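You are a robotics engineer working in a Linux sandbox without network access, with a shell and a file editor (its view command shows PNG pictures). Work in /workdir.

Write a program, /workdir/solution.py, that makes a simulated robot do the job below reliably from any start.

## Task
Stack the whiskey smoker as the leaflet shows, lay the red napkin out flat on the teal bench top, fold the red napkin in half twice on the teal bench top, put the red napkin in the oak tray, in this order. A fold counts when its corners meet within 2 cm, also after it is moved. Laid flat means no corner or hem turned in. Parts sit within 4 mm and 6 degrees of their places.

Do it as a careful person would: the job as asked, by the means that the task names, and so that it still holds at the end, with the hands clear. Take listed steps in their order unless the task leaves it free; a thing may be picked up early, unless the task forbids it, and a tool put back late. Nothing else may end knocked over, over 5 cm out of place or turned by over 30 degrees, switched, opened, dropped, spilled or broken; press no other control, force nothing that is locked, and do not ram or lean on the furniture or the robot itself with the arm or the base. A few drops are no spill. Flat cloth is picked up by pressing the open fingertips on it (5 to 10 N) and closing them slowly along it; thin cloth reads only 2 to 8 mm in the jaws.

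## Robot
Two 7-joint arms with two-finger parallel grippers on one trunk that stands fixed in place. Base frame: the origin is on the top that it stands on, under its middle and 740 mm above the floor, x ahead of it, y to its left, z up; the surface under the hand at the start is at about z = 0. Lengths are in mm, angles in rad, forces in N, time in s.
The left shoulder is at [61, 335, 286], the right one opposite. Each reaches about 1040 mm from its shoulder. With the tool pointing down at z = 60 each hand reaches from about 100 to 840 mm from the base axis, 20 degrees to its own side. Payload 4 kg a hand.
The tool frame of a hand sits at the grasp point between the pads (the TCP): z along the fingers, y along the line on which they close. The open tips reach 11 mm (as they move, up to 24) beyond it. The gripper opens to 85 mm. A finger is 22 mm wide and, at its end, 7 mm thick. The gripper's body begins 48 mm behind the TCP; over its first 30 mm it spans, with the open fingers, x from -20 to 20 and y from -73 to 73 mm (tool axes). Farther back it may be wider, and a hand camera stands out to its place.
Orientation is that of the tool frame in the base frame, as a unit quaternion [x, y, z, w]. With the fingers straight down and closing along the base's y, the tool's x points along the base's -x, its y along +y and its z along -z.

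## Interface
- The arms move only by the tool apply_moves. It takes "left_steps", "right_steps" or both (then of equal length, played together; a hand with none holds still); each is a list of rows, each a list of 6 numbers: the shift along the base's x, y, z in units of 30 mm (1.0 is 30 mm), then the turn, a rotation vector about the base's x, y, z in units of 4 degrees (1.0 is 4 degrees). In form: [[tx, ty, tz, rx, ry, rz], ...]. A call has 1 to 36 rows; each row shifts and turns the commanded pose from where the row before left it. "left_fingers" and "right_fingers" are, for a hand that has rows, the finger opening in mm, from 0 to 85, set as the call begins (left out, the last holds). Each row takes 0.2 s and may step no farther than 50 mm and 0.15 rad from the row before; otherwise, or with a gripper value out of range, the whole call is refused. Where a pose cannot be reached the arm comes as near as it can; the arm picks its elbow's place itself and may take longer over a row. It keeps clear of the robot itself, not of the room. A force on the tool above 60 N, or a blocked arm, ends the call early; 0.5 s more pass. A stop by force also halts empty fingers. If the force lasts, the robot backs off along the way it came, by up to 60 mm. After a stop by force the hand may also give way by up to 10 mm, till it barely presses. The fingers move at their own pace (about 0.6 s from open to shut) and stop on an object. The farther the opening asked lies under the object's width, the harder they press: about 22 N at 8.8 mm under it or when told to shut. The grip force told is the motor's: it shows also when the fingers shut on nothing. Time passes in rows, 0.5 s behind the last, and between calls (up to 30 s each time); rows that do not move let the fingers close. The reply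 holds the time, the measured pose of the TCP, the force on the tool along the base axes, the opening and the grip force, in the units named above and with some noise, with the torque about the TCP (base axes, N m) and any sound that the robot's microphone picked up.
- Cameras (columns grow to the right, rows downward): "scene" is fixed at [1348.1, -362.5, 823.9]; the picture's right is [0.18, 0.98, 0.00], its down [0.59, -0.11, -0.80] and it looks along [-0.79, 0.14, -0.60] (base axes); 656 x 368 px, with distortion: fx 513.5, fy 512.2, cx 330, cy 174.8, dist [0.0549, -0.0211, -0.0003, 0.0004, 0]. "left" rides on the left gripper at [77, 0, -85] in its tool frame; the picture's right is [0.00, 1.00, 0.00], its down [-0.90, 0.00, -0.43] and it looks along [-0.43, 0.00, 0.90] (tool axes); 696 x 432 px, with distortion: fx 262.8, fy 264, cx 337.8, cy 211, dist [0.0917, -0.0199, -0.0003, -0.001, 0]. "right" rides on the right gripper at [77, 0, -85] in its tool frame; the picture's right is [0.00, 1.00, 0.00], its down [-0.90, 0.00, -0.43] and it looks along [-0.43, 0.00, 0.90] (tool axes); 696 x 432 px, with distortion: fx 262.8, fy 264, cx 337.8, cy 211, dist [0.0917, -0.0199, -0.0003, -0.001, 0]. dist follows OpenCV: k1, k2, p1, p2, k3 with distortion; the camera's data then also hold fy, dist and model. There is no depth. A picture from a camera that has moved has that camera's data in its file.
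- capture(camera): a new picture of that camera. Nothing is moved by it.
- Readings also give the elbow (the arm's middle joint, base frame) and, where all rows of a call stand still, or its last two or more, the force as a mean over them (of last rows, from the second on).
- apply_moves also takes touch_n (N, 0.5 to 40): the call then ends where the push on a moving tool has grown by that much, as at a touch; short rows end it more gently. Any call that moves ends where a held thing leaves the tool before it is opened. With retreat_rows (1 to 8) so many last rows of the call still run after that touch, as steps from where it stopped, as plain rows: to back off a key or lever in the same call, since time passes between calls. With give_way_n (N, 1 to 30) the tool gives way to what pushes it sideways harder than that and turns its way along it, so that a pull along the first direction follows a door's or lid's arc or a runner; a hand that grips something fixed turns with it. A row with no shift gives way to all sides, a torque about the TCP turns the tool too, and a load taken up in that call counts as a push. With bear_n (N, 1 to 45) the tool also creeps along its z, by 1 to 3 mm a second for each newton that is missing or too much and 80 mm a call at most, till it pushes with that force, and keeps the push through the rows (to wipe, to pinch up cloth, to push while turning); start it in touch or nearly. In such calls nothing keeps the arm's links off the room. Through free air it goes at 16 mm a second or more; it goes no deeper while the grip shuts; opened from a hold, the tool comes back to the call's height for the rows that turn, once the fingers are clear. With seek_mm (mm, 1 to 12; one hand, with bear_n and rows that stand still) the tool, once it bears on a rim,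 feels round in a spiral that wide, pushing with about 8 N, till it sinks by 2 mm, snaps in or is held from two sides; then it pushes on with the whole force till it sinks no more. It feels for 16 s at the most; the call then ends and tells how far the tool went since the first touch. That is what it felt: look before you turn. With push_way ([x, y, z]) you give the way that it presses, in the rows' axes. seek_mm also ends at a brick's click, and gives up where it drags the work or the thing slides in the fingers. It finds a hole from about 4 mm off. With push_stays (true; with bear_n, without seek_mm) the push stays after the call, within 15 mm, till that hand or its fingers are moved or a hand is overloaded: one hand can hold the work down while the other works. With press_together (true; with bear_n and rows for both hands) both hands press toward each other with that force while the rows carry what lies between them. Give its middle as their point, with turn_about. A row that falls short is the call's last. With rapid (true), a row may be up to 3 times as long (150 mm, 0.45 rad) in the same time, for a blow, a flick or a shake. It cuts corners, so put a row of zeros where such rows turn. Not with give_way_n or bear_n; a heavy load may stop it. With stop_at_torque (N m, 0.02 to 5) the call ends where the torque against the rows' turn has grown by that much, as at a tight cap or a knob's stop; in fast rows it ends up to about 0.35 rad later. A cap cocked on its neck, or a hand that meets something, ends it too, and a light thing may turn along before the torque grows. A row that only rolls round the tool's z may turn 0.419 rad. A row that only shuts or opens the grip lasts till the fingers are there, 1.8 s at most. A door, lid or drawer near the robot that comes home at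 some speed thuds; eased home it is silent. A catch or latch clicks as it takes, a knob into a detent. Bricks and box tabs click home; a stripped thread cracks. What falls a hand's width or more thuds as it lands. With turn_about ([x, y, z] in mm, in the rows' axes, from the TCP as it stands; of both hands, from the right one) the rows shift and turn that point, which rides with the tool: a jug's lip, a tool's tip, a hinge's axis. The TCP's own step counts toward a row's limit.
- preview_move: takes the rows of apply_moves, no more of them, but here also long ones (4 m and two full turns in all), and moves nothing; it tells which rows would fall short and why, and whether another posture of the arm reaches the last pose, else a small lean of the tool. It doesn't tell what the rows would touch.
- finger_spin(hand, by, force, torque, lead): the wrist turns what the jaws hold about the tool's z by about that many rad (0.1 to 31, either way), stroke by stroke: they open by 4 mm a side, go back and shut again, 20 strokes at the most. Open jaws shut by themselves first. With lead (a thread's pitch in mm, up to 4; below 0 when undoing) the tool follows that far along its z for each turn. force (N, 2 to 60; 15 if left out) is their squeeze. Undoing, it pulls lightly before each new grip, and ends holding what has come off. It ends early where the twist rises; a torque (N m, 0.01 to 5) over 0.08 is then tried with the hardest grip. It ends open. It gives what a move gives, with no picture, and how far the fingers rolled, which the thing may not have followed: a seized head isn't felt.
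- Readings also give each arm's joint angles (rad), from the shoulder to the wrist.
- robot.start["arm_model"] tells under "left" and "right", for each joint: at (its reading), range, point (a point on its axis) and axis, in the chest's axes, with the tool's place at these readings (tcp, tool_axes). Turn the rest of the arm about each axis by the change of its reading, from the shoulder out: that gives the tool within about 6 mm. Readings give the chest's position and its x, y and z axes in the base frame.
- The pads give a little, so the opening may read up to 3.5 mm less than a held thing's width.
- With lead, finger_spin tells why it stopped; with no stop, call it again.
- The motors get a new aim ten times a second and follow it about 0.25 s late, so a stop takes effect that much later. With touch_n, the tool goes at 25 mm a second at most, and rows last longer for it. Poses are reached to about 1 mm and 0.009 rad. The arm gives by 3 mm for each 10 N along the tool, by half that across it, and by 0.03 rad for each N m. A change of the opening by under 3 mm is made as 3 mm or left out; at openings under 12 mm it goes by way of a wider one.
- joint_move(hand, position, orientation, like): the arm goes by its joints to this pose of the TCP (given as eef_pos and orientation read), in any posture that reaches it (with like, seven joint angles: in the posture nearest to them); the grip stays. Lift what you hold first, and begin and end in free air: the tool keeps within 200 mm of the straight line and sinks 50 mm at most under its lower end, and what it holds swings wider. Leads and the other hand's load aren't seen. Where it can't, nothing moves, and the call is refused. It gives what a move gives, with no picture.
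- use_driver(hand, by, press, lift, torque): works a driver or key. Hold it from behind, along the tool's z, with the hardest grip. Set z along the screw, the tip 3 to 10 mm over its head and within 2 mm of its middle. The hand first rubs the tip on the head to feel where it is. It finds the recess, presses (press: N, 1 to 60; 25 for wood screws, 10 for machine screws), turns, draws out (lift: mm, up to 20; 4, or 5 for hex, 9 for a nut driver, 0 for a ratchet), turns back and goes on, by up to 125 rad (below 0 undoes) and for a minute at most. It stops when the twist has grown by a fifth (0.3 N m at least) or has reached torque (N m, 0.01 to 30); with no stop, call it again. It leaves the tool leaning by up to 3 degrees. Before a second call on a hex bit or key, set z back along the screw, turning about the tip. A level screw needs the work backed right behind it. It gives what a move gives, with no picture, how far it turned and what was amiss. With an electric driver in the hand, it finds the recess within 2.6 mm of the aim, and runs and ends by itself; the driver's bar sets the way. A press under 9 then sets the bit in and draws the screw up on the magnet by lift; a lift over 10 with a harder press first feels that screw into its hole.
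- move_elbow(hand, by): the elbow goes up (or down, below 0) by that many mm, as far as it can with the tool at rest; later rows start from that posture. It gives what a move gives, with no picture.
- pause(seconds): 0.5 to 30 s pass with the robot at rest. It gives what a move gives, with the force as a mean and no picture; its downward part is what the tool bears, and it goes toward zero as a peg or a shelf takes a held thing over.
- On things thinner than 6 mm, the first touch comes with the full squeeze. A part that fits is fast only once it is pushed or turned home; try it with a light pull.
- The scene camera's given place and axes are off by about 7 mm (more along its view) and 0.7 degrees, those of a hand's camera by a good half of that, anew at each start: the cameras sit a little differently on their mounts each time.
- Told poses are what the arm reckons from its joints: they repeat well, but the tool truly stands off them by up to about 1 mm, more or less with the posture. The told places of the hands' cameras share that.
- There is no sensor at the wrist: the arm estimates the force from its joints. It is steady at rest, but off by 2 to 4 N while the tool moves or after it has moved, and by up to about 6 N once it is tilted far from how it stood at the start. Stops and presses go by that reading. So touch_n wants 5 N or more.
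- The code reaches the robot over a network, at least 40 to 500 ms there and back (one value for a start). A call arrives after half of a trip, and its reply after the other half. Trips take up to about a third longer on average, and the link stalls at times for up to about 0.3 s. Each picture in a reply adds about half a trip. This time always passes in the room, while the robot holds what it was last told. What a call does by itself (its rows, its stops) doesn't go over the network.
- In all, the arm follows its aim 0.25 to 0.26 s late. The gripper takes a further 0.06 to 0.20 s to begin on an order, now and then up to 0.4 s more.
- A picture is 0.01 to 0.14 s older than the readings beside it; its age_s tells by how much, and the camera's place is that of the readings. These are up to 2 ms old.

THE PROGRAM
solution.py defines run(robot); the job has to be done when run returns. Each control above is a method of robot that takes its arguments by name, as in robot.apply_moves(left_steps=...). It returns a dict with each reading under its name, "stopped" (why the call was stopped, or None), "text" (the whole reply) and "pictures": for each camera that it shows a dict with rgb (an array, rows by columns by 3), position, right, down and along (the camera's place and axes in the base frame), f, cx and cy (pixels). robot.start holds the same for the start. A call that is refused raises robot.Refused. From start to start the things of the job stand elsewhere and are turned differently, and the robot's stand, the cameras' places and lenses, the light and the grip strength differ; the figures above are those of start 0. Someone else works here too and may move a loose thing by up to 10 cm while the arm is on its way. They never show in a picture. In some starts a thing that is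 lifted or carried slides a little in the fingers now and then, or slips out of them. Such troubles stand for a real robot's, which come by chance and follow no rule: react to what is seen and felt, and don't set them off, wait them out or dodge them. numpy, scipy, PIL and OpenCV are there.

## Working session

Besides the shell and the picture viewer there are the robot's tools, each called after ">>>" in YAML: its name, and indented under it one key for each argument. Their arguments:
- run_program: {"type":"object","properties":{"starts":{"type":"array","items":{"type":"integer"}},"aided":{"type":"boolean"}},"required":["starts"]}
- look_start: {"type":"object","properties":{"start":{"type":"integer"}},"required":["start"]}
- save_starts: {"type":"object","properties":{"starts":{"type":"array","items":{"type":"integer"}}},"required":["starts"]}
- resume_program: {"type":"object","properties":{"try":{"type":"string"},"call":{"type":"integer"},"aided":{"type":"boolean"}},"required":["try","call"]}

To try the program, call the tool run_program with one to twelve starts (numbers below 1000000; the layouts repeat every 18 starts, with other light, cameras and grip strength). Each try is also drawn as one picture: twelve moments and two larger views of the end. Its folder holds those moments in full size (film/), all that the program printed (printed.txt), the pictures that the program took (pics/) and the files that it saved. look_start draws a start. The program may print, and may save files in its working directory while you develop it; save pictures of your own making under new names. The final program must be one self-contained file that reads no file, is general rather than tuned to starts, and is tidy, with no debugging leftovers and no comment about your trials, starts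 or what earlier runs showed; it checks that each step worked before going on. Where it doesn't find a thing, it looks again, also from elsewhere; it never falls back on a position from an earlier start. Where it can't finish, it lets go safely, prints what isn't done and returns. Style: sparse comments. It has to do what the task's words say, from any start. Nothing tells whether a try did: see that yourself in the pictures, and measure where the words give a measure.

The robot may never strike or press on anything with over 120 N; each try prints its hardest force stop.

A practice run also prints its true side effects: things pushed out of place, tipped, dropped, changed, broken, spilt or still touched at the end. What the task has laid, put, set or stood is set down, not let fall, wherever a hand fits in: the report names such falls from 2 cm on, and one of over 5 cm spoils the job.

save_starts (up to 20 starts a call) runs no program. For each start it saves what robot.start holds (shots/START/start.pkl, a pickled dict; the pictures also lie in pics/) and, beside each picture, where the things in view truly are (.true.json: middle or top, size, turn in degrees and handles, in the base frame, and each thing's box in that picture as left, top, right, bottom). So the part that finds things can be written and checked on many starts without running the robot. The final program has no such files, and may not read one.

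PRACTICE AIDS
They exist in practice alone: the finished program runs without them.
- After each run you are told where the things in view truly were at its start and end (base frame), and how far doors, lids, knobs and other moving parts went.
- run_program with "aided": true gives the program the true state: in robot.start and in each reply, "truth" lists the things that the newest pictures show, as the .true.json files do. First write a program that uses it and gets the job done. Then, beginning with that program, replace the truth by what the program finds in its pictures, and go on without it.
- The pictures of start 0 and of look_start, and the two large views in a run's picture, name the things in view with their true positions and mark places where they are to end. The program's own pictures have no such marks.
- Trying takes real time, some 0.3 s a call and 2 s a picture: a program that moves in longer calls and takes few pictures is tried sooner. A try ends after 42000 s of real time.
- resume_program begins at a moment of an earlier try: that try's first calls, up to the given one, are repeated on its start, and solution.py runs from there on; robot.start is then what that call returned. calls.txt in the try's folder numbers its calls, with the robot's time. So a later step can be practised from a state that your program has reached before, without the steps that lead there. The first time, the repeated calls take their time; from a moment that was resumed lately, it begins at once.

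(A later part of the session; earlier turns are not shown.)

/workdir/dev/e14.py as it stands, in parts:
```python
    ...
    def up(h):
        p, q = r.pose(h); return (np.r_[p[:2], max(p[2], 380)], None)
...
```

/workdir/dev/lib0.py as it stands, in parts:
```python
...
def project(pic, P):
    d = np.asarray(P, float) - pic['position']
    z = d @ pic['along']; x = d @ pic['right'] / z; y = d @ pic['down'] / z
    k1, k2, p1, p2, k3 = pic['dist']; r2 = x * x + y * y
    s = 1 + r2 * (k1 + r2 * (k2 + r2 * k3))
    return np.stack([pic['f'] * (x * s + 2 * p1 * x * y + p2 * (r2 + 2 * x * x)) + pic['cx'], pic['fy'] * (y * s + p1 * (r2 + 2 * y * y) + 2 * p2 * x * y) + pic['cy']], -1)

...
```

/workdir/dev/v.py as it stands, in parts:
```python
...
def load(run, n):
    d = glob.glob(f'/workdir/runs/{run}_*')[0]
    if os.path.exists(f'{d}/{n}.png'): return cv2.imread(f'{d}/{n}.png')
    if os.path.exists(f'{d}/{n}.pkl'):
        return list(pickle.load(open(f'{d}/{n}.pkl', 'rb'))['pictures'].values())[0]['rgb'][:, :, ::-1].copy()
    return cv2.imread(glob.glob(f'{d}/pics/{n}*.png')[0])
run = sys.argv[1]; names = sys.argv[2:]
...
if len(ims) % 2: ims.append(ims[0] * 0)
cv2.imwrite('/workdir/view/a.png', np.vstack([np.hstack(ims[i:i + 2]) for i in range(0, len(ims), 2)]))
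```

```bash
ls /workdir/runs
```

```text
002_start6
003_start0
004_start0
005_start0
006_start0
007_start0
008_start0
009_start0
010_start0
011_start0
012_start0
013_start0
014_start0
015_start0
016_start4
017_start0
018_start0
019_start1
019_start10
019_start14
019_start16
019_start17
019_start2
019_start3
019_start4
019_start5
019_start6
019_start8
019_start9
```

```bash
cd /workdir; python3 - <<'E'
import pickle,numpy as np
for s in range(18):
    d=pickle.load(open(f'shots/{s}/start.pkl','rb'))
    print(s,np.round(d['right_joint angles'],2).tolist(),np.round(d['right_eef_pos']).astype(int).tolist(),np.round(d['left_joint angles'],2).tolist(),np.round(d['left_eef_pos']).astype(int).tolist(), d['right_orientation']==d['left_orientation'])
d=pickle.load(open(f'shots/0/start.pkl','rb'))
print(d['arm_model']['right']); print([k for k in d])
for s in (2,3):
  for n in ('ovr0','cal1','hov_glass','hov_lid'):
    d=pickle.load(open(f'runs/019_start{s}/{n}.pkl','rb')); print(n,d['right_joint angles'],d['right_elbow'],d['left_joint angles'])
E
```

```text
0 [-0.05, 0.4, 0.64, 1.47, -0.24, 1.35, -2.44] [465, -540, 292] [0.21, 0.7, -0.67, 1.06, 0.41, 1.5, 2.36] [541, 54, 282] True
1 [1.94, -0.55, 1.18, 1.8, 0.51, 1.57, 2.31] [355, -292, 341] [0.54, 0.49, -0.16, 1.38, 0.08, 1.28, 2.44] [459, 36, 257] True
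2 [0.29, 0.51, 0.89, 1.48, -0.4, 1.34, -2.51] [514, -453, 268] [0.52, 0.7, -0.17, 0.83, 0.1, 1.62, 2.5] [543, 8, 316] True
3 [0.78, 0.42, 1.47, 1.77, -0.43, 1.35, -2.36] [416, -424, 285] [0.65, 0.77, 0.01, 0.67, -0.01, 1.71, 2.5] [542, -33, 322] True
4 [0.29, 0.54, 0.91, 1.4, -0.42, 1.4, -2.52] [528, -450, 280] [0.49, 0.73, -0.29, 0.88, 0.2, 1.55, 2.43] [543, -7, 284] False
5 [0.12, 0.5, 0.76, 1.43, -0.35, 1.35, -2.48] [512, -496, 271] [0.56, 0.52, -0.14, 1.37, 0.08, 1.26, 2.43] [459, 23, 246] False
6 [0.18, 0.49, 0.92, 1.39, -0.39, 1.44, -2.42] [500, -503, 303] [0.84, 0.36, 0.05, 1.3, -0.02, 1.48, 2.35] [375, -5, 343] False
7 [-0.03, 0.33, 0.66, 1.58, -0.21, 1.3, -2.42] [434, -534, 287] [0.42, 0.66, -0.3, 0.92, 0.19, 1.58, 2.48] [542, 34, 314] True
8 [-0.11, 0.5, 0.66, 1.38, -0.31, 1.36, -2.37] [490, -569, 276] [0.49, 0.74, -0.32, 0.77, 0.22, 1.66, 2.43] [544, -6, 319] False
9 [0.37, 0.68, 1.1, 1.37, -0.6, 1.44, -2.43] [555, -438, 256] [0.29, 0.61, -0.41, 1.04, 0.23, 1.52, 2.5] [538, 73, 310] True
10 [-0.93, 0.7, -1.59, 1.74, 0.7, 1.45, 2.38] [431, -330, 269] [0.22, 0.61, -0.49, 1.11, 0.28, 1.48, 2.48] [537, 86, 297] True
11 [0.57, 0.47, 1.13, 1.66, -0.44, 1.3, -2.5] [476, -408, 262] [0.29, 0.61, -0.43, 0.98, 0.24, 1.59, 2.5] [539, 74, 331] False
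12 [0.45, 0.35, 1.08, 1.78, -0.33, 1.21, -2.41] [420, -465, 257] [0.3, 0.66, -0.5, 0.98, 0.3, 1.57, 2.43] [540, 52, 312] True
13 [0.14, 0.32, 0.78, 1.48, -0.22, 1.43, -2.5] [448, -500, 330] [0.44, 0.5, -0.31, 1.41, 0.16, 1.25, 2.38] [458, 40, 249] False
14 [-0.16, 0.42, 0.55, 1.4, -0.22, 1.38, -2.42] [467, -563, 298] [0.62, 0.78, -0.1, 0.74, 0.07, 1.62, 2.46] [542, -41, 294] False
15 [0.49, 0.26, 1.11, 1.56, -0.24, 1.47, -2.51] [422, -463, 347] [0.31, 0.64, -0.41, 1.08, 0.24, 1.47, 2.48] [540, 62, 287] True
16 [0.43, 0.25, 0.98, 1.65, -0.21, 1.36, -2.57] [424, -453, 314] [0.95, 0.38, 0.18, 1.28, -0.07, 1.49, 2.37] [376, -17, 341] False
17 [0.53, 0.51, 1.14, 1.59, -0.47, 1.35, -2.48] [490, -415, 271] [0.51, 0.5, -0.22, 1.37, 0.11, 1.28, 2.41] [459, 31, 256] True
{'at': [-0.05236, 0.40265, 0.63984, 1.46887, -0.24208, 1.34914, -2.43439], 'range': [[-3.05433, 3.05433], [-2.19911, 2.19911], [-3.05433, 3.05433], [0.03491, 2.53073], [-3.05433, 3.05433], [-2.04204, 2.04204], [-3.05433, 3.05433]], 'point': [[60.0, -330.0, -128.3], [59.7, -335.4, 0.0], [141.7, -346.0, 193.6], [227.8, -345.4, 385.6], [386.2, -472.6, 338.5], [464.9, -539.6, 315.3], [465.1, -539.6, 147.8]], 'axis': [[0.0, 0.0, 1.0], [0.0523, 0.9986, 0.0], [-0.3914, 0.0205, -0.92], [0.5906, 0.7723, -0.234], [-0.7419, 0.6337, 0.2191], [0.6494, 0.7604, -0.0002], [-0.0004, 0.0006, 1.0]], 'slides': [False, False, False, False, False, False, False], 'tcp': [465.2, -539.6, 5.8], 'tool_axes': [[-1.0, -0.0003, -0.0004], [-0.0003, 1.0, -0.0006], [0.0004, -0.0006, -1.0]]}
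['stopped', 'text', 'time', 'left_eef_pos', 'left_orientation', 'left_ft_force', 'left_ft_torque', 'left_width', 'left_gripper_force', 'left_joint angles', 'left_elbow', 'right_eef_pos', 'right_orientation', 'right_ft_force', 'right_ft_torque', 'right_width', 'right_gripper_force', 'right_joint angles', 'right_elbow', 'chest position', 'chest axes', 'pictures', 'arm_model']
ovr0 [0.354, 0.586, 0.679, 0.829, -0.372, 1.819, -2.213] [283.9, -254.1, 634.1] [0.979, 0.192, 0.038, 1.342, -0.007, 1.604, 1.415]
cal1 [0.276, 0.709, 0.213, 1.47, -0.168, 0.979, -2.375] [326.0, -260.9, 603.9] [1.012, 0.202, 0.044, 1.346, 0.152, 1.627, 1.393]
hov_glass [0.037, 1.161, -0.546, 0.565, 0.497, 1.492, 0.468] [444.9, -321.9, 456.0] [1.012, 0.202, 0.044, 1.346, 0.152, 1.627, 1.393]
hov_lid [-0.358, 0.597, -0.637, 1.901, 0.483, 0.806, 0.241] [275.8, -418.0, 636.1] [1.011, 0.202, 0.042, 1.346, 0.152, 1.625, 1.393]
ovr0 [0.487, 0.656, 1.068, 0.843, -0.599, 1.88, -2.084] [295.1, -215.9, 615.9] [1.089, 0.199, 0.183, 1.337, -0.038, 1.611, 1.447]
cal1 [0.302, 0.731, 0.159, 1.414, -0.126, 1.002, -2.471] [330.7, -252.1, 598.0] [1.126, 0.197, 0.187, 1.354, 0.126, 1.614, 1.417]
hov_glass [-0.147, 1.112, -0.637, 0.723, 0.564, 1.431, 0.524] [431.1, -392.0, 475.1] [1.126, 0.197, 0.185, 1.354, 0.126, 1.614, 1.417]
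hov_lid [-0.403, 0.614, -0.696, 1.902, 0.534, 0.815, 0.202] [276.9, -430.0, 632.0] [1.124, 0.197, 0.185, 1.353, 0.126, 1.618, 1.419]
```

```bash
cd /workdir; cat > dev/m.py <<'E'
"""montage: m.py cols scale run/name[:crop] ..."""
import sys, pickle, numpy as np, cv2, glob, os
def load(spec):
    run, n = spec.split('/')
    d = (glob.glob(f'/workdir/runs/{run}') or glob.glob(f'/workdir/runs/{run}_*'))[0] if run != 'view' else '/workdir/view'
    for ext in ('.png', '.jpg'):
        if os.path.exists(f'{d}/{n}{ext}'): return cv2.imread(f'{d}/{n}{ext}')
    if os.path.exists(f'{d}/{n}.pkl'):
        p = pickle.load(open(f'{d}/{n}.pkl', 'rb'))
        return (list(p['pictures'].values())[0] if 'pictures' in p else p)['rgb'][:, :, ::-1].copy()
    return cv2.imread(sorted(glob.glob(f'{d}/pics/{n}*.png') + glob.glob(f'{d}/{n}*.png') + glob.glob(f'{d}/{n}*.jpg'))[0])
def montage(ims, cols, W, H, names=None, out='/workdir/view/a.png'):
    o = np.zeros((H * ((len(ims) + cols - 1) // cols), W * cols, 3), np.uint8)
    for i, im in enumerate(ims):
        s = min(W / im.shape[1], H / im.shape[0]); im = cv2.resize(im, None, fx=s, fy=s, interpolation=cv2.INTER_AREA if s < 1 else cv2.INTER_CUBIC)[:H, :W].copy()
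        if names: cv2.putText(im, str(names[i]), (4, 14), 0, 0.5, (0, 255, 255), 1)
        o[i // cols * H:i // cols * H + im.shape[0], i % cols * W:i % cols * W + im.shape[1]] = im
    cv2.imwrite(out, o)
if __name__ == '__main__':
    cols = int(sys.argv[1]); W, H = map(int, sys.argv[2].split('x')); ims = []
    for n in sys.argv[3:]:
        crop = None
        if ':' in n: n, crop = n.split(':'); crop = list(map(int, crop.split(',')))
        im = load(n); ims.append(im[crop[1]:crop[3], crop[0]:crop[2]] if crop else im)
    montage(ims, cols, W, H, [n.split(':')[0].replace('_start', 's') for n in sys.argv[3:]])
E
python3 dev/m.py 3 560x348 019_start2/ovr0 019_start2/ovr1 019_start2/ovl0 019_start5/ovr0 019_start6/ovr0 019_start8/ovr0 019_start9/ovr0 019_start14/ovr0 019_start16/ovr0 019_start17/ovr0 019_start17/ovr1 019_start17/ovl1
```

```text
(no output)
```

View /workdir/view/a.png

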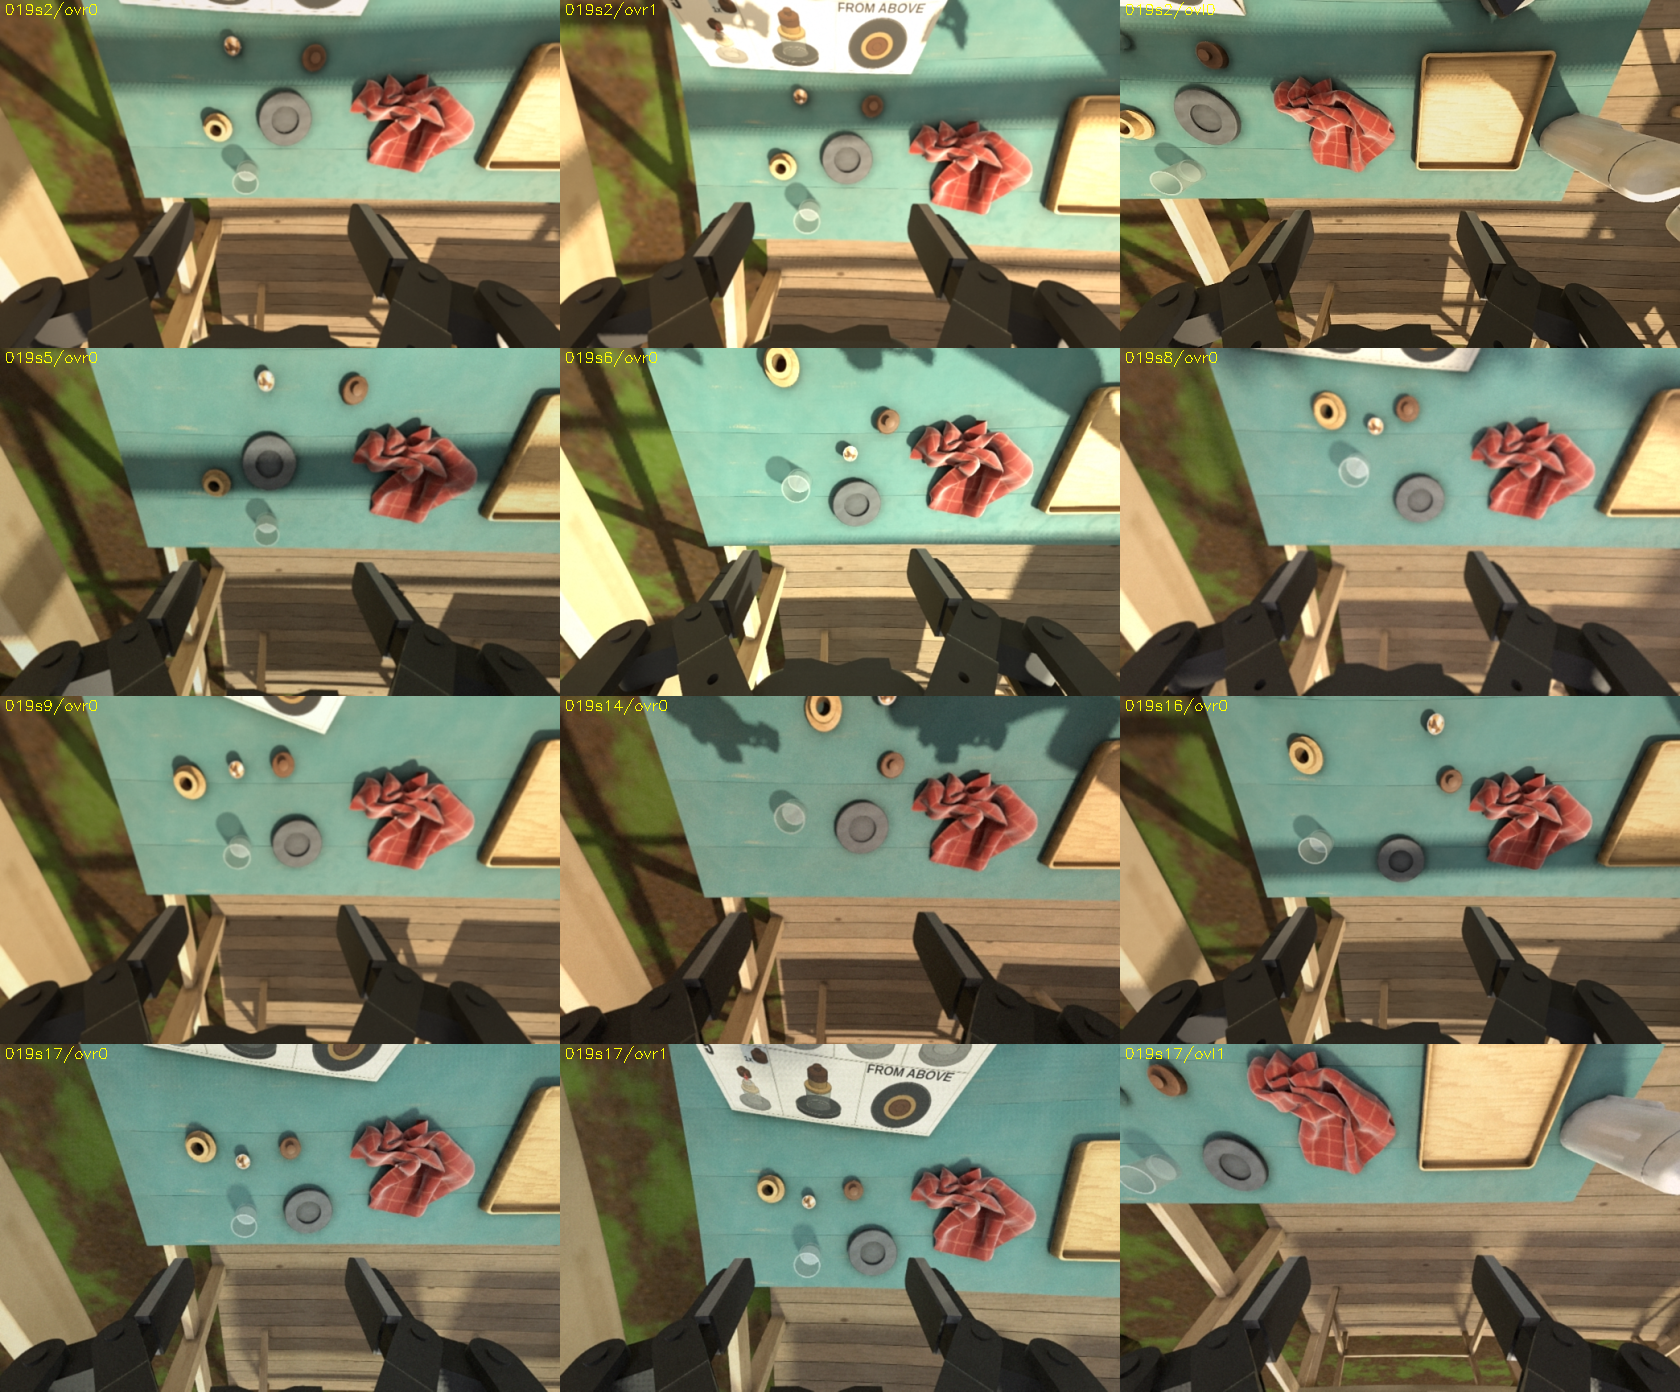

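```bash
cd /workdir; cat > dev/t1.py <<'E'
import sys; sys.path.insert(0,'dev')
from lib0 import *
from m import montage
S=[1,2,3,4,5,6,8,9,10,14,16,17]
def samp(pic,c,r0,r1,z):
    a=np.linspace(0,6.28,40); P=np.array([[c[0]+r*np.cos(t),c[1]+r*np.sin(t),z] for r in np.linspace(r0,r1,3) for t in a])
    m=project(pic,P).astype(np.float32)
    v=cv2.remap(pic['rgb'],m[None,:,0],m[None,:,1],cv2.INTER_LINEAR)[0].astype(float)+6
    R,G,Bl=v.T
    return '%4d %4d %3d'%(100*np.median((G-R)/(G+R)),100*np.median((G-Bl)/(G+Bl)),np.median(G))
print('     bench        | coaster     | chimney     | basket      | lid         | glass')
for s in S:
    T=pickle.load(open(f'runs/019_start{s}/T.pkl','rb'))
    pic=pickle.load(open(f'runs/019_start{s}/ovr1.pkl','rb'))['pictures']['right']
    c=lambda n:T[n]['centre']
    print('%2d'%s,' | '.join([samp(pic,c('slate coaster'),70,80,0),samp(pic,c('slate coaster'),38,52,18),samp(pic,c('smoker chimney'),16,19,36),samp(pic,c('chip basket'),0,10,24),samp(pic,c('smoker lid'),0,16,22),samp(pic,c('tasting glass'),27,29,66)]), round(pic['f']), pic['rgb'].shape)
ims=[];names=[]
for s in (2,5,6,8,14,16):
  T=pickle.load(open(f'runs/019_start{s}/T.pkl','rb'))
  for n,k,z,h in (('cal1','slate coaster',18,70),('hov_glass','tasting glass',66,45),('hov_chimney','smoker chimney',36,45),('hov_basket','chip basket',24,30),('hov_lid','smoker lid',32,35)):
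    pic=pickle.load(open(f'runs/019_start{s}/{n}.pkl','rb'))['pictures']['right']
    x,y=np.meshgrid(np.linspace(-h,h,280),np.linspace(h,-h,280)); c=T[k]['centre']
    m=project(pic,np.stack([x+c[0],y+c[1],0*x+z],-1)).astype(np.float32)
    ims.append(cv2.remap(pic['rgb'][:,:,::-1].copy(),m[...,0],m[...,1],cv2.INTER_CUBIC)); names.append(f'{s} +-{h}')
montage(ims,5,280,280,names)
E
python3 dev/t1.py
```

```text
     bench        | coaster     | chimney     | basket      | lid         | glass
 1   13    3 176 |    0    1 152 |   -7   18 213 |   -2    6 229 |  -11   11 156 |    7    3 203 263 (432, 696, 3)
 2    9    8 208 |   -2    6 171 |    0   16 257 |  -16   19 103 |  -17   17  73 |    5    7 236 263 (432, 696, 3)
 3   11    8 156 |   -2    6 127 |  -10   22 189 |  -14   14  80 |  -16   18  91 |    7    7 169 263 (432, 696, 3)
 4   12    6 128 |    0    4 151 |   -7   20 216 |   -3    7 222 |  -10   13 149 |    6    5 128 263 (432, 696, 3)
 5   14    6 138 |    0    2  79 |  -10   20 117 |   -8   16 179 |  -14   16 132 |    8    6 211 263 (432, 696, 3)
 6   14    7 217 |    0    4 180 |    0   18 256 |   -8   13 200 |  -12   15 171 |    9    6 235 263 (432, 696, 3)
 8   12    4 193 |   -1    2 161 |   -7   20 225 |  -11   14 181 |  -15   14 140 |    6    3 220 263 (432, 696, 3)
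 9   11    7 172 |   -1    4 144 |   -8   20 208 |   -4    9 221 |  -16   18 123 |    6    6 192 263 (432, 696, 3)
10   10    6 194 |   -2    3 165 |   -5   16 228 |  -16   16  89 |  -16   15 123 |    2    5 221 263 (432, 696, 3)
14   10    6 148 |   -3    3 126 |  -11   20 189 |  -16   18 133 |  -16   14 120 |    5    5 159 263 (432, 696, 3)
16   13    5 156 |    0    0  84 |   -8   19 203 |   -3    9 229 |  -15   15 125 |    4    4 178 263 (432, 696, 3)
17   15    3 159 |    2    1 136 |   -6   17 197 |  -10   16 134 |  -12   14 114 |    8    2 188 263 (432, 696, 3)
```

View /workdir/view/a.png

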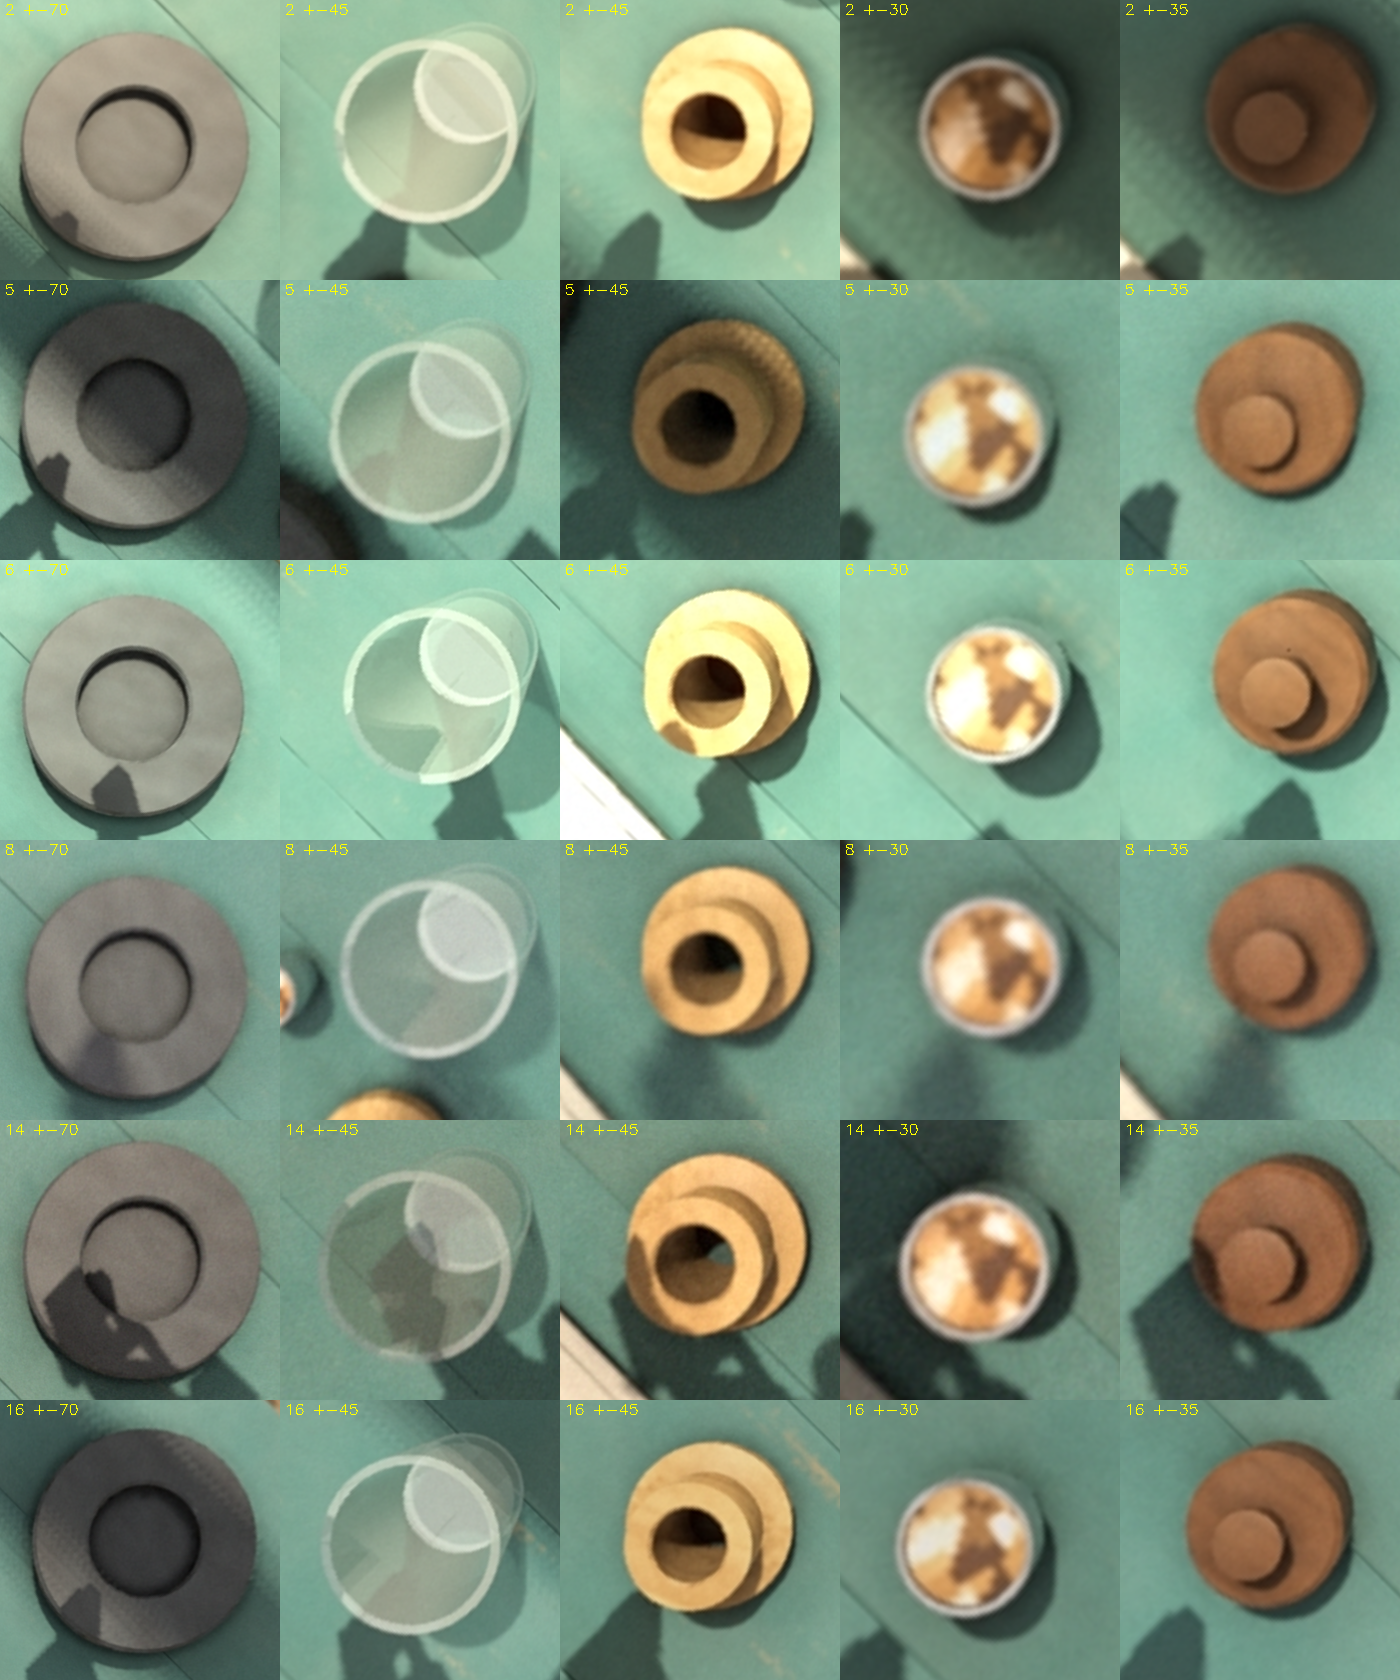

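```bash
mkdir -p /workdir/src; cd /workdir; cat > src/a_core.py <<'E'
"""Stack the whiskey smoker, lay the napkin flat, fold it twice and put it in the tray.

Work is planned in bench coordinates (mm): u along the bench's front edge, v toward
that edge, z up. A hand's heading is where its camera looks: 0 along +v, 90 along +u.
"""
from collections import namedtuple

import cv2
import numpy as np
from scipy import ndimage
from scipy.optimize import least_squares
from scipy.spatial.transform import Rotation

HANDS = ('left', 'right')
DOWN = Rotation.from_quat([0, 1, 0, 0])
Pose = namedtuple('Pose', 'u v z heading pitch', defaults=(0.0,))


class Failed(Exception):
    pass


def norm(a):
    return np.linalg.norm(a, axis=-1)


def unit(a):
    return a / np.maximum(norm(a), 1e-9)[..., None]


def way(heading):
    return np.stack([np.sin(np.radians(heading)), np.cos(np.radians(heading))], -1)


def heading_of(d):
    return np.degrees(np.arctan2(d[0], d[1]))


def wrap(angle):
    return (angle + 180) % 360 - 180


def at_height(uv, z):
    uv = np.asarray(uv, float)
    return np.concatenate([uv, np.broadcast_to(z, uv.shape[:-1])[..., None]], -1)


def tip_reach(opening):
    """How far the fingertips stand beyond the TCP."""
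    return np.sqrt(57.15 ** 2 - (opening / 2 - 5.3) ** 2) - 32.4


class Frame:
    def __init__(self, origin=(0, 0), yaw=0.0):
        self.origin, self.yaw = at_height(origin, 0), yaw
        c, s = np.cos(np.radians(yaw)), np.sin(np.radians(yaw))
        self.axes = np.array([[-s, c, 0], [c, s, 0], [0, 0, 1]])

    def to_base(self, p):
        return np.asarray(p, float) @ self.axes + self.origin

    def from_base(self, p):
        return (np.asarray(p, float) - self.origin) @ self.axes.T

    def rotation(self, heading, pitch=0.0):
        return Rotation.from_euler('ZY', [self.yaw + heading, pitch], degrees=True) * DOWN


class Grid:
    """A raster over the bench: columns along u, rows along v."""

    def __init__(self, low, high, step):
        self.low, self.step = np.array(low, float), step
        self.uv = np.stack(np.meshgrid(np.arange(low[0], high[0], step), np.arange(low[1], high[1], step)), -1)
        self.shape = self.uv.shape[:2]

    def place(self, pixel):
        return self.low + np.asarray(pixel, float) * self.step

    def read(self, image, uv):
        return sample(image, (np.asarray(uv) - self.low) / self.step)

    def shifted(self, image, offset):
        move = np.float32([[1, 0, -offset[0] / self.step], [0, 1, -offset[1] / self.step]])
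        return cv2.warpAffine(np.float32(image), move, self.shape[::-1])

    def disc(self, radius):
        n = 2 * int(round(radius / self.step)) + 1
        return cv2.getStructuringElement(cv2.MORPH_ELLIPSE, (n, n))

    def grow(self, mask, radius):
        return (cv2.dilate if radius > 0 else cv2.erode)(np.uint8(mask), self.disc(abs(radius))) > 0

    def ring_mean(self, image, inner, outer):
        n = int(outer / self.step) + 1
        r = np.hypot(*np.mgrid[-n:n + 1, -n:n + 1]) * self.step
        kernel = np.float32((r >= inner) & (r <= outer))
        return cv2.filter2D(np.float32(image), -1, kernel / kernel.sum(), borderType=cv2.BORDER_CONSTANT)


def sample(image, pixels, method=cv2.INTER_LINEAR):
    pixels = np.float32(np.clip(pixels, -9, 9999))
    flat = pixels.reshape(-1, pixels.shape[-2] if pixels.ndim > 1 else 1, 2)
    out = cv2.remap(np.float32(image), flat[..., 0], flat[..., 1], method)
    return out.reshape(pixels.shape[:-1] + image.shape[2:])


def largest(mask):
    labels, n = ndimage.label(mask)
    if n == 0:
        return np.zeros(mask.shape, bool)
    return labels == 1 + np.argmax(np.bincount(labels.ravel())[1:])


def outline(mask):
    found = cv2.findContours(np.uint8(mask), cv2.RETR_EXTERNAL, cv2.CHAIN_APPROX_NONE)[0]
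    return max(found, key=len)[:, 0]


class View:
    """A picture of a hand's camera, with the measured error of its mount taken out."""

    def __init__(self, picture, tcp, rotation, opening, frame, mount):
        self.picture, self.tcp, self.rotation, self.frame = picture, np.array(tcp), rotation, frame
        self.rgb = np.float32(picture['rgb']) + 6
        self.lens = np.array([[picture['f'], 0, picture['cx']], [0, picture['fy'], picture['cy']], [0, 0, 1.0]])
        self.remount(mount)
        self.free = np.ones(self.rgb.shape[:2], np.uint8)
        tip, half = tip_reach(opening), opening / 2
        for side in (-1, 1):
            finger = [(x, side * y, z) for x, y, z in (
                (13, half - 2, tip + 2), (13, half + 9, tip + 2), (-13, half - 2, tip + 2), (-13, half + 9, tip + 2),
                (-13, half - 2, tip - 40), (15, half + 16, tip - 38))]
            link = [(x, side * y, z) for x in (-20, 21) for y, z in (
                (half - 2, tip - 36), (half + 26, tip - 38), (76, -62), (0, -52), (0, -75))]
            for points in (finger, link):
                pixels = self.project(frame.from_base(self.tcp + rotation.apply(points)))
                cv2.fillConvexPoly(self.free, cv2.convexHull(np.int32(np.clip(pixels, -3000, 3000))), 0)
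        self.free = cv2.erode(self.free, np.ones((11, 11), np.uint8), borderValue=0)

    def remount(self, mount):
        self.position = self.picture['position'] + self.rotation.apply(mount[:3])
        turn = Rotation.from_rotvec(self.rotation.apply(np.radians(mount[3:])))
        self.axes = turn.apply([self.picture[k] for k in ('right', 'down', 'along')])

    @property
    def eye(self):
        return self.frame.from_base(self.position)

    def project(self, points):
        d = (self.frame.to_base(points) - self.position) @ self.axes.T
        x, y = np.moveaxis(d[..., :2] / np.maximum(d[..., 2:], 1e-3), -1, 0)
        k1, k2, p1, p2, k3 = self.picture['dist']
        r2 = np.minimum(x * x + y * y, 3.0)
        s = 1 + r2 * (k1 + r2 * (k2 + r2 * k3))
        x, y = x * s + 2 * p1 * x * y + p2 * (r2 + 2 * x * x), y * s + p1 * (r2 + 2 * y * y) + 2 * p2 * x * y
        return np.stack([x, y], -1) * self.lens.diagonal()[:2] + self.lens[:2, 2]

    def hit(self, pixels, z):
        """Where the rays of these pixels meet the level z."""
        xy = cv2.undistortPoints(np.float64(pixels).reshape(-1, 1, 2), self.lens, np.float64(self.picture['dist']))
        rays = at_height(xy[:, 0], 1) @ self.axes @ self.frame.axes.T
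        eye = self.eye
        return (eye[:2] + rays[:, :2] * ((z - eye[2]) / rays[:, 2])[:, None]).reshape(np.shape(pixels))

    def colours(self, uv, z):
        """Colours at these places, and whether the camera has a free view of them."""
        pixels = self.project(at_height(uv, z))
        return np.maximum(sample(self.rgb, pixels, cv2.INTER_CUBIC), 1), sample(self.free, pixels) > 0.99


def greenness(rgb):
    return (rgb[..., 1] - rgb[..., 0]) / (rgb[..., 1] + rgb[..., 0])


def yellowness(rgb):
    return (rgb[..., 1] - rgb[..., 2]) / (rgb[..., 1] + rgb[..., 2])


def tints(rgb, seen):
    """Greenness and yellowness, both counted from the bench top's."""
    rgb = cv2.GaussianBlur(rgb, (0, 0), 0.8)
    green, yellow = greenness(rgb), yellowness(rgb)
    top = seen & (green > 0.04) & (yellow < 0.15)
    if top.sum() < 50:
        return green - 0.12, yellow - 0.06
    return green - np.percentile(green[top], 35), yellow - np.median(yellow[top])


def is_teal(green, yellow):
    return (green > -0.06) & (yellow < 0.09)
E
cat > src/b_parts.py <<'E'


# Circles are (radius, height over the foot, kind of edge); seat is the foot's height in the stack.
Part = namedtuple('Part', 'name radius height seat grip_width grip_tips circles')
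COASTER = Part('slate coaster', 58, 18, 0, 0, 0, ((58, 17, 'rim'), (28, 18, 'hole')))
GLASS = Part('tasting glass', 30, 66, 11, 58, 30, ((28, 66, 'ring'),))
CHIMNEY = Part('smoker chimney', 31, 36, 69, 42, 18, ((12, 36, 'hole'), (21, 36, 'rim'), (31, 16, 'rim')))
BASKET = Part('chip basket', 15, 24, 91, 30, 15.5, ((15, 24, 'rim'),))
LID = Part('smoker lid', 22, 32, 105, 18, 20, ((9, 32, 'rim'), (22, 16, 'rim')))
PARTS = (COASTER, GLASS, CHIMNEY, BASKET, LID)


def spot_part(view, part, grid):
    """The likeliest place of a part that stands on the bench, and how well it fits (0 to 1)."""
    rgb, seen = view.colours(grid.uv, {GLASS: 66, BASKET: 24}.get(part, 16))
    green, yellow = tints(rgb, seen)
    teal = is_teal(green, yellow) & seen
    r = part.radius
    if part is GLASS:
        light = np.log(cv2.GaussianBlur(rgb[..., 0], (0, 0), 0.6))
        ridge = [grid.shifted(light, d * 28) - np.maximum(grid.shifted(light, d * 22), grid.shifted(light, d * 34))
                 for d in way(np.arange(0, 360, 15))]
        score = np.mean(np.clip(np.array(ridge) / 0.05, -0.5, 1), 0)
        score *= (grid.ring_mean(teal, 36, 48) > 0.5) & (grid.ring_mean(seen & (green > -0.14), 0, 24) > 0.85)
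    else:
        if part is COASTER:
            own = (green > -0.24) & (yellow < 0.025)
        else:
            own = (green > -0.42) & (yellow > (-0.04 if part is BASKET else 0.035))
        own &= seen & ~teal
        score = grid.ring_mean(own, 0.45 * r, 0.9 * r) + grid.ring_mean(teal, r + 4, r + 11) - 1
        if part is BASKET:
            score -= grid.ring_mean(~teal, r + 2, r + 6)
    best = np.unravel_index(np.argmax(score), grid.shape)
    return grid.uv[best], score[best]


def edge_strength(view, centre, circle, foot, offsets, directions):
    """Strength of a circle's edge along each direction, at each offset from its radius."""
    radius, z, kind = circle
    span = 2.6 if kind == 'ring' else 0.7
    radii = radius + offsets[:, None] + np.array([-span, 0, span])
    rgb, seen = view.colours(centre + directions[:, None] * radii.ravel()[:, None], foot + z)
    light = np.log(rgb).reshape(len(directions), -1, 3, 3)
    inner, middle, outer = np.moveaxis(light, 2, 0)
    if kind == 'ring':
        strength = (middle - (inner + outer) / 2 - 0.25 * np.abs(inner - outer))[..., 0]
    elif kind == 'hole':
        strength = (outer - inner).mean(-1)
    else:
        strength = (inner - outer)[..., 0] - 0.4 * (inner - outer)[..., 1]
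    return strength * seen.all(1)[:, None]


def fit_part(view, part, guess, foot=0.0, reach=8.0):
    """The exact place of a part near guess, and the share of its edges that agree."""
    directions = way(np.arange(0, 360, 5))
    centre = np.array(guess, float)
    for span in (reach, 2.0):
        offsets = np.arange(-1.5 * span - 1, 1.5 * span + 1.01, 0.25)
        shifts = Grid((-span, -span), (span + 0.01, span + 0.01), 0.5 if span > 2 else 0.25).uv.reshape(-1, 2)
        rays, strengths = [], []
        for circle in part.circles:
            points = centre + directions * circle[0]
            shown = np.ones(len(directions), bool)
            for radius, z, _ in part.circles:
                if z > circle[1] + 2:
                    across = points + (view.eye[:2] - points) * (z - circle[1]) / (view.eye[2] - foot - circle[1])
                    shown &= norm(across - centre) > radius + 2
            rays.append(directions[shown])
            strengths.append(edge_strength(view, centre, circle, foot, offsets, directions[shown]))
        rays, strengths = np.concatenate(rays), np.concatenate(strengths)
        votes = strengths / (np.abs(strengths).max(1, keepdims=True) + 0.04)
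        index = np.int32(np.round((shifts @ rays.T - offsets[0]) / 0.25))
        shift = shifts[np.argmax(votes[np.arange(len(rays)), index].sum(1))]
        centre = centre + shift
    near = np.abs(offsets - (rays @ shift)[:, None]) <= 1.5
    peaks = np.where(near, strengths, -1).argmax(1)
    rows = np.arange(len(rays))
    before, top, after = (strengths[rows, np.clip(peaks + k, 0, len(offsets) - 1)] for k in (-1, 0, 1))
    good = (top > 0.025) & (top >= before) & (top >= after)
    if good.sum() < 12:
        return centre, 0.0
    found = offsets[peaks] + 0.125 * (before - after) / np.minimum(before - 2 * top + after, -1e-6) - rays @ shift
    fit = least_squares(lambda x: rays[good] @ x[:2] + x[2] - found[good], np.zeros(3), loss='cauchy', f_scale=0.4)
    return centre + fit.x[:2], np.sum(np.abs(fit.fun) < 0.8) / len(rays)


def fit_mount(views, places):
    """The error of a camera's mount (mm and degrees, tool axes), from parts seen from several sides."""
    mount = np.zeros(6)
    parts = list(places)
    centres = np.array([places[p] for p in parts])
    for reach in (12, 4):
        sights = []
        for view in views:
            view.remount(mount)
            for i, part in enumerate(parts):
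                if norm(view.eye[:2] - centres[i]) < 0.9 * (view.eye[2] - part.height):
                    centre, share = fit_part(view, part, centres[i], reach=reach)
                    if share > 0.5:
                        sights.append((view, i, view.project(at_height(centre, part.height))))

        def misses(x):
            for view in views:
                view.remount(x[:6])
            found = x[6:].reshape(-1, 2)
            off = [(view.hit(pixel, parts[i].height) - found[i]) * 200 / (view.eye[2] - parts[i].height + 50)
                   for view, i, pixel in sights]
            return np.r_[np.ravel(off), x[:3] / 12, x[3:6] / 1.0, (found - centres).ravel() / 200]

        fit = least_squares(misses, np.r_[mount, centres.ravel()], loss='soft_l1', f_scale=0.5)
        mount, centres = fit.x[:6], fit.x[6:].reshape(-1, 2)
    error = np.percentile(np.abs(fit.fun[:2 * len(sights)]), 80) if len(sights) >= 5 else np.inf
    return mount, dict(zip(parts, centres)), error
E
cat > dev/off.py <<'E'
import sys, pickle, glob, time
sys.path.insert(0, '/workdir/dev')
for f in sorted(glob.glob('/workdir/src/[a-f]_*.py')): exec(open(f).read())
from m import montage
OLD = Frame((318, -177), 45)
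def old_view(path, frame=OLD, mount=np.zeros(6)):
    d = pickle.load(open(path, 'rb')); h = list(d['pictures'])[0]
    return View(d['pictures'][h], d[h + '_eef_pos'], Rotation.from_quat(d[h + '_orientation']), d[h + '_width'], frame, mount)
E
cat > dev/t2.py <<'E'
from off import *
S=[1,2,3,4,5,6,8,9,10,14,16,17]
g=Grid((-580,-200),(100,345),2.0)
M={}
for s in S:
    T=pickle.load(open(f'runs/019_start{s}/T.pkl','rb'))
    tr={p:OLD.from_base(T[p.name]['centre'])[:2] for p in PARTS}
    V={n:old_view(f'runs/019_start{s}/{n}.pkl') for n in 'ovr0 ovr1 cal0 cal1 cal2 cal3 hov_glass hov_chimney hov_basket hov_lid'.split()}
    t=time.time(); pl={}; o=''
    for p in PARTS:
        r=[spot_part(V[n],p,g) for n in ('ovr0','ovr1')]
        o+=' '+p.name.split()[1][:3]+' '+'/'.join('%d:%.2f'%(norm(c-tr[p]),q) for c,q in r)
        pl[p]=max(r,key=lambda x:x[1])[0]
    t1=time.time()
    mount,pl,err=fit_mount([V[n] for n in 'ovr1 cal0 cal1 cal2 cal3'.split()],pl); M[s]=mount
    print(s,o,'t %.1f %.1f'%(t1-t,time.time()-t1))
    o=''
    for p,n in zip(PARTS,'cal3 hov_glass hov_chimney hov_basket hov_lid'.split()):
        V[n].remount(mount); c,q=fit_part(V[n],p,pl[p]); o+=' %s %.2f'%(np.round(c-tr[p],1),q)
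    print('    ',np.round(mount,1),'%.2f'%err,o)
pickle.dump(M,open('dev/M019.pkl','wb'))
E
PYTHONPATH=dev python3 dev/t2.py
```

```text
Traceback (most recent call last):
  File "/workdir/dev/t2.py", line 1, in <module>
    from off import *
  File "/workdir/dev/off.py", line 3, in <module>
    for f in sorted(glob.glob('/workdir/src/[a-f]_*.py')): exec(open(f).read())
                                                           ~~~~^^^^^^^^^^^^^^^^
  File "<string>", line 8, in <module>
ModuleNotFoundError: No module named 'cv2'
```

```bash
cd /workdir; echo $PYTHONPATH; python3 dev/t2.py
```

```text
1  coa 7:1.00/6:1.00 gla 5:0.93/7:0.97 chi 7:0.98/7:0.98 bas 7:0.97/7:0.97 lid 7:1.00/7:1.00 t 0.3 0.4
     [-0.4  0.1  2.7  0.  -0.1  0.1] 0.08  [1.9 4.4] 0.51 [2.5 4. ] 0.83 [2.1 3.8] 0.79 [2.9 4.2] 0.99 [2.1 3.5] 0.43
2  coa 5:1.00/5:1.00 gla 3:0.85/2:0.88 chi 6:1.00/6:1.00 bas 3:0.94/5:0.85 lid 2:1.00/2:1.00 t 0.3 0.4
     [-3.1 -0.9 -0.9 -0.   0.1 -0.1] 0.06  [1.  0.4] 0.60 [1.3 0.1] 0.99 [0.3 0.4] 0.77 [0.8 0. ] 1.00 [0.9 0.5] 0.84
3  coa 7:1.00/9:1.00 gla 4:0.74/6:0.80 chi 3:1.00/3:1.00 bas 0:0.98/2:0.98 lid 2:1.00/3:1.00 t 0.3 0.4
     [  1.3  -1.5 -11.9  -0.2  -0.3  -0. ] 0.23  [-0.1  1.4] 0.53 [-0.3 -0.1] 0.99 [-0.   0.5] 0.83 [ 0.4 -0.8] 1.00 [-0.2  0.4] 0.90
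4  coa 14:1.00/14:0.82 gla 10:0.91/9:0.95 chi 10:1.00/9:1.00 bas 10:0.90/11:0.81 lid 11:1.00/11:1.00 t 0.3 0.3
     [-0.1  0.   0.1 -0.   0.  -0. ] inf  [3.2 6.7] 0.57 [ -7.  -17.1] 0.17 [-10.4  -8.6] 0.14 [-0.  -1.7] 0.15 [  0.4 -12.9] 0.13
5  coa 5:1.00/4:1.00 gla 2:0.49/1:0.83 chi 4:1.00/5:1.00 bas 4:0.89/4:0.91 lid 4:0.99/4:1.00 t 0.3 0.4
     [ 1.2 -3.2 -1.8  0.   0.2 -0. ] 0.16  [ 0.2 -0.5] 0.73 [ 0.5 -2.2] 1.00 [ 1.9 -1.6] 0.83 [ 1.6 -2.3] 0.96 [ 1.7 -1.6] 0.92
6  coa 9:1.00/9:1.00 gla 3:0.87/3:0.87 chi 4:0.64/4:1.00 bas 4:0.86/6:0.83 lid 4:1.00/4:1.00 t 0.3 0.6
     [-1.2 -0.1 -5.   0.1 -0.2  0.2] 0.34  [-0.8 -0.7] 0.59 [-1.2 -0.7] 0.99 [ 0.4 -0.6] 0.77 [-0.8 -1.1] 1.00 [-1.  -0.2] 0.92
8  coa 8:1.00/9:1.00 gla 2:0.71/2:0.70 chi 4:1.00/3:1.00 bas 3:0.92/3:0.85 lid 4:1.00/4:1.00 t 0.4 0.6
     [-1.1  0.6 -4.4 -0.1 -0.1 -0.1] 0.03  [-0.7  0.4] 0.61 [-0.4  1. ] 0.99 [-0.2  0.4] 0.79 [-0.7  0.4] 1.00 [-0.3  0.5] 0.90
9  coa 5:1.00/5:1.00 gla 3:0.89/3:0.77 chi 2:1.00/1:1.00 bas 3:1.00/3:0.96 lid 2:1.00/4:1.00 t 0.4 0.6
     [ 0.4  4.6 -1.  -0.1 -0.1 -0. ] 0.06  [-0.4  0. ] 0.52 [ 0.4 -0.9] 1.00 [-0.6 -0.8] 0.76 [-0.1 -0.9] 1.00 [ 0.1 -1.3] 0.95
10  coa 5:1.00/5:1.00 gla 1:0.84/0:0.81 chi 5:0.97/4:0.98 bas 3:0.99/3:0.99 lid 4:1.00/4:1.00 t 0.4 0.7
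     [-2.1 -1.1  2.2  0.1 -0.1  0.1] 0.06  [-2.  -1.2] 0.51 [-3.   1.4] 0.51 [-12.2 -11.4] 0.00 [-11.4 -11.5] 0.00 [-11.3 -11. ] 0.00
14  coa 2:1.00/0:1.00 gla 4:0.78/4:0.80 chi 152:0.62/0:1.00 bas 290:0.21/1:0.73 lid 1:1.00/0:1.00 t 0.4 0.6
     [ 0.3  0.   5.5 -0.1  0.1 -0.1] 0.09  [-0.7  1.2] 0.51 [-0.6  1. ] 0.96 [-0.5  1.2] 0.79 [-0.7  1.3] 0.99 [-1.   1.3] 0.78
16  coa 5:1.00/2:1.00 gla 5:0.93/3:0.44 chi 4:0.97/5:0.97 bas 6:0.95/6:0.94 lid 6:1.00/4:1.00 t 0.4 0.6
     [ 3.   1.7 -3.7  0.   0.3 -0. ] 0.12  [-0.6 -1.2] 0.65 [-0.5 -1.3] 0.99 [-0.5 -1.8] 0.86 [-0.5 -1.3] 0.99 [-0.4 -1.2] 0.91
17  coa 1:1.00/3:0.97 gla 5:0.95/3:0.87 chi 2:1.00/2:1.00 bas 2:0.90/3:0.90 lid 2:1.00/2:1.00 t 0.4 0.7
     [ 1.6  1.4  0.2  0.2 -0.   0.1] 0.20  [ 0.3 -0.8] 0.60 [ 0.  -1.6] 0.99 [ 0.2 -1. ] 0.90 [ 1.  -1.2] 1.00 [ 0.3 -0.4] 0.92
```

```bash
cd /workdir; cat > dev/t3.py <<'E'
from off import *
M=pickle.load(open('dev/M019.pkl','rb'))
ims=[];names=[]
for s in (8,9,16):
    T=pickle.load(open(f'runs/019_start{s}/T.pkl','rb'))
    for p,n in zip(PARTS,'cal3 hov_glass hov_chimney hov_basket hov_lid'.split()):
        v=old_view(f'runs/019_start{s}/{n}.pkl',mount=M[s]); c,q=fit_part(v,p,OLD.from_base(T[p.name]['centre'])[:2])
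        for circ in p.circles:
            d=way(np.arange(0,360,1.5)+heading_of(v.eye[:2]-c)); off=np.arange(-8,8,0.1)
            rgb,_=v.colours(c+d[None]*(circ[0]+off)[:,None,None],circ[1]); im=np.uint8(np.clip(rgb[...,::-1],0,255)).copy()
            im[80,::4]=(0,0,255); ims.append(im); names.append(f'{circ[0]},{circ[1]}')
montage(ims,9,200,134,names)
ims=[];names=[]
for n in 'side_lid side_basket side_chimney'.split():
    ims.append(pickle.load(open(f'runs/018_start0/{n}.pkl','rb'))['pictures']['right']['rgb'][200:380,210:470,::-1])
for n in 'touch_chimney touch_basket touch_lid above_glass above_chimney above_basket'.split():
    ims.append(pickle.load(open(f'runs/018_start0/{n}.pkl','rb'))['pictures']['right']['rgb'][170:400,180:500,::-1])
a=cv2.imread('view/a.png'); montage(ims,3,600,400); cv2.imwrite('view/a.png',np.vstack([a,cv2.imread('view/a.png')]))
E
python3 dev/t3.py
```

```text
(no output)
```

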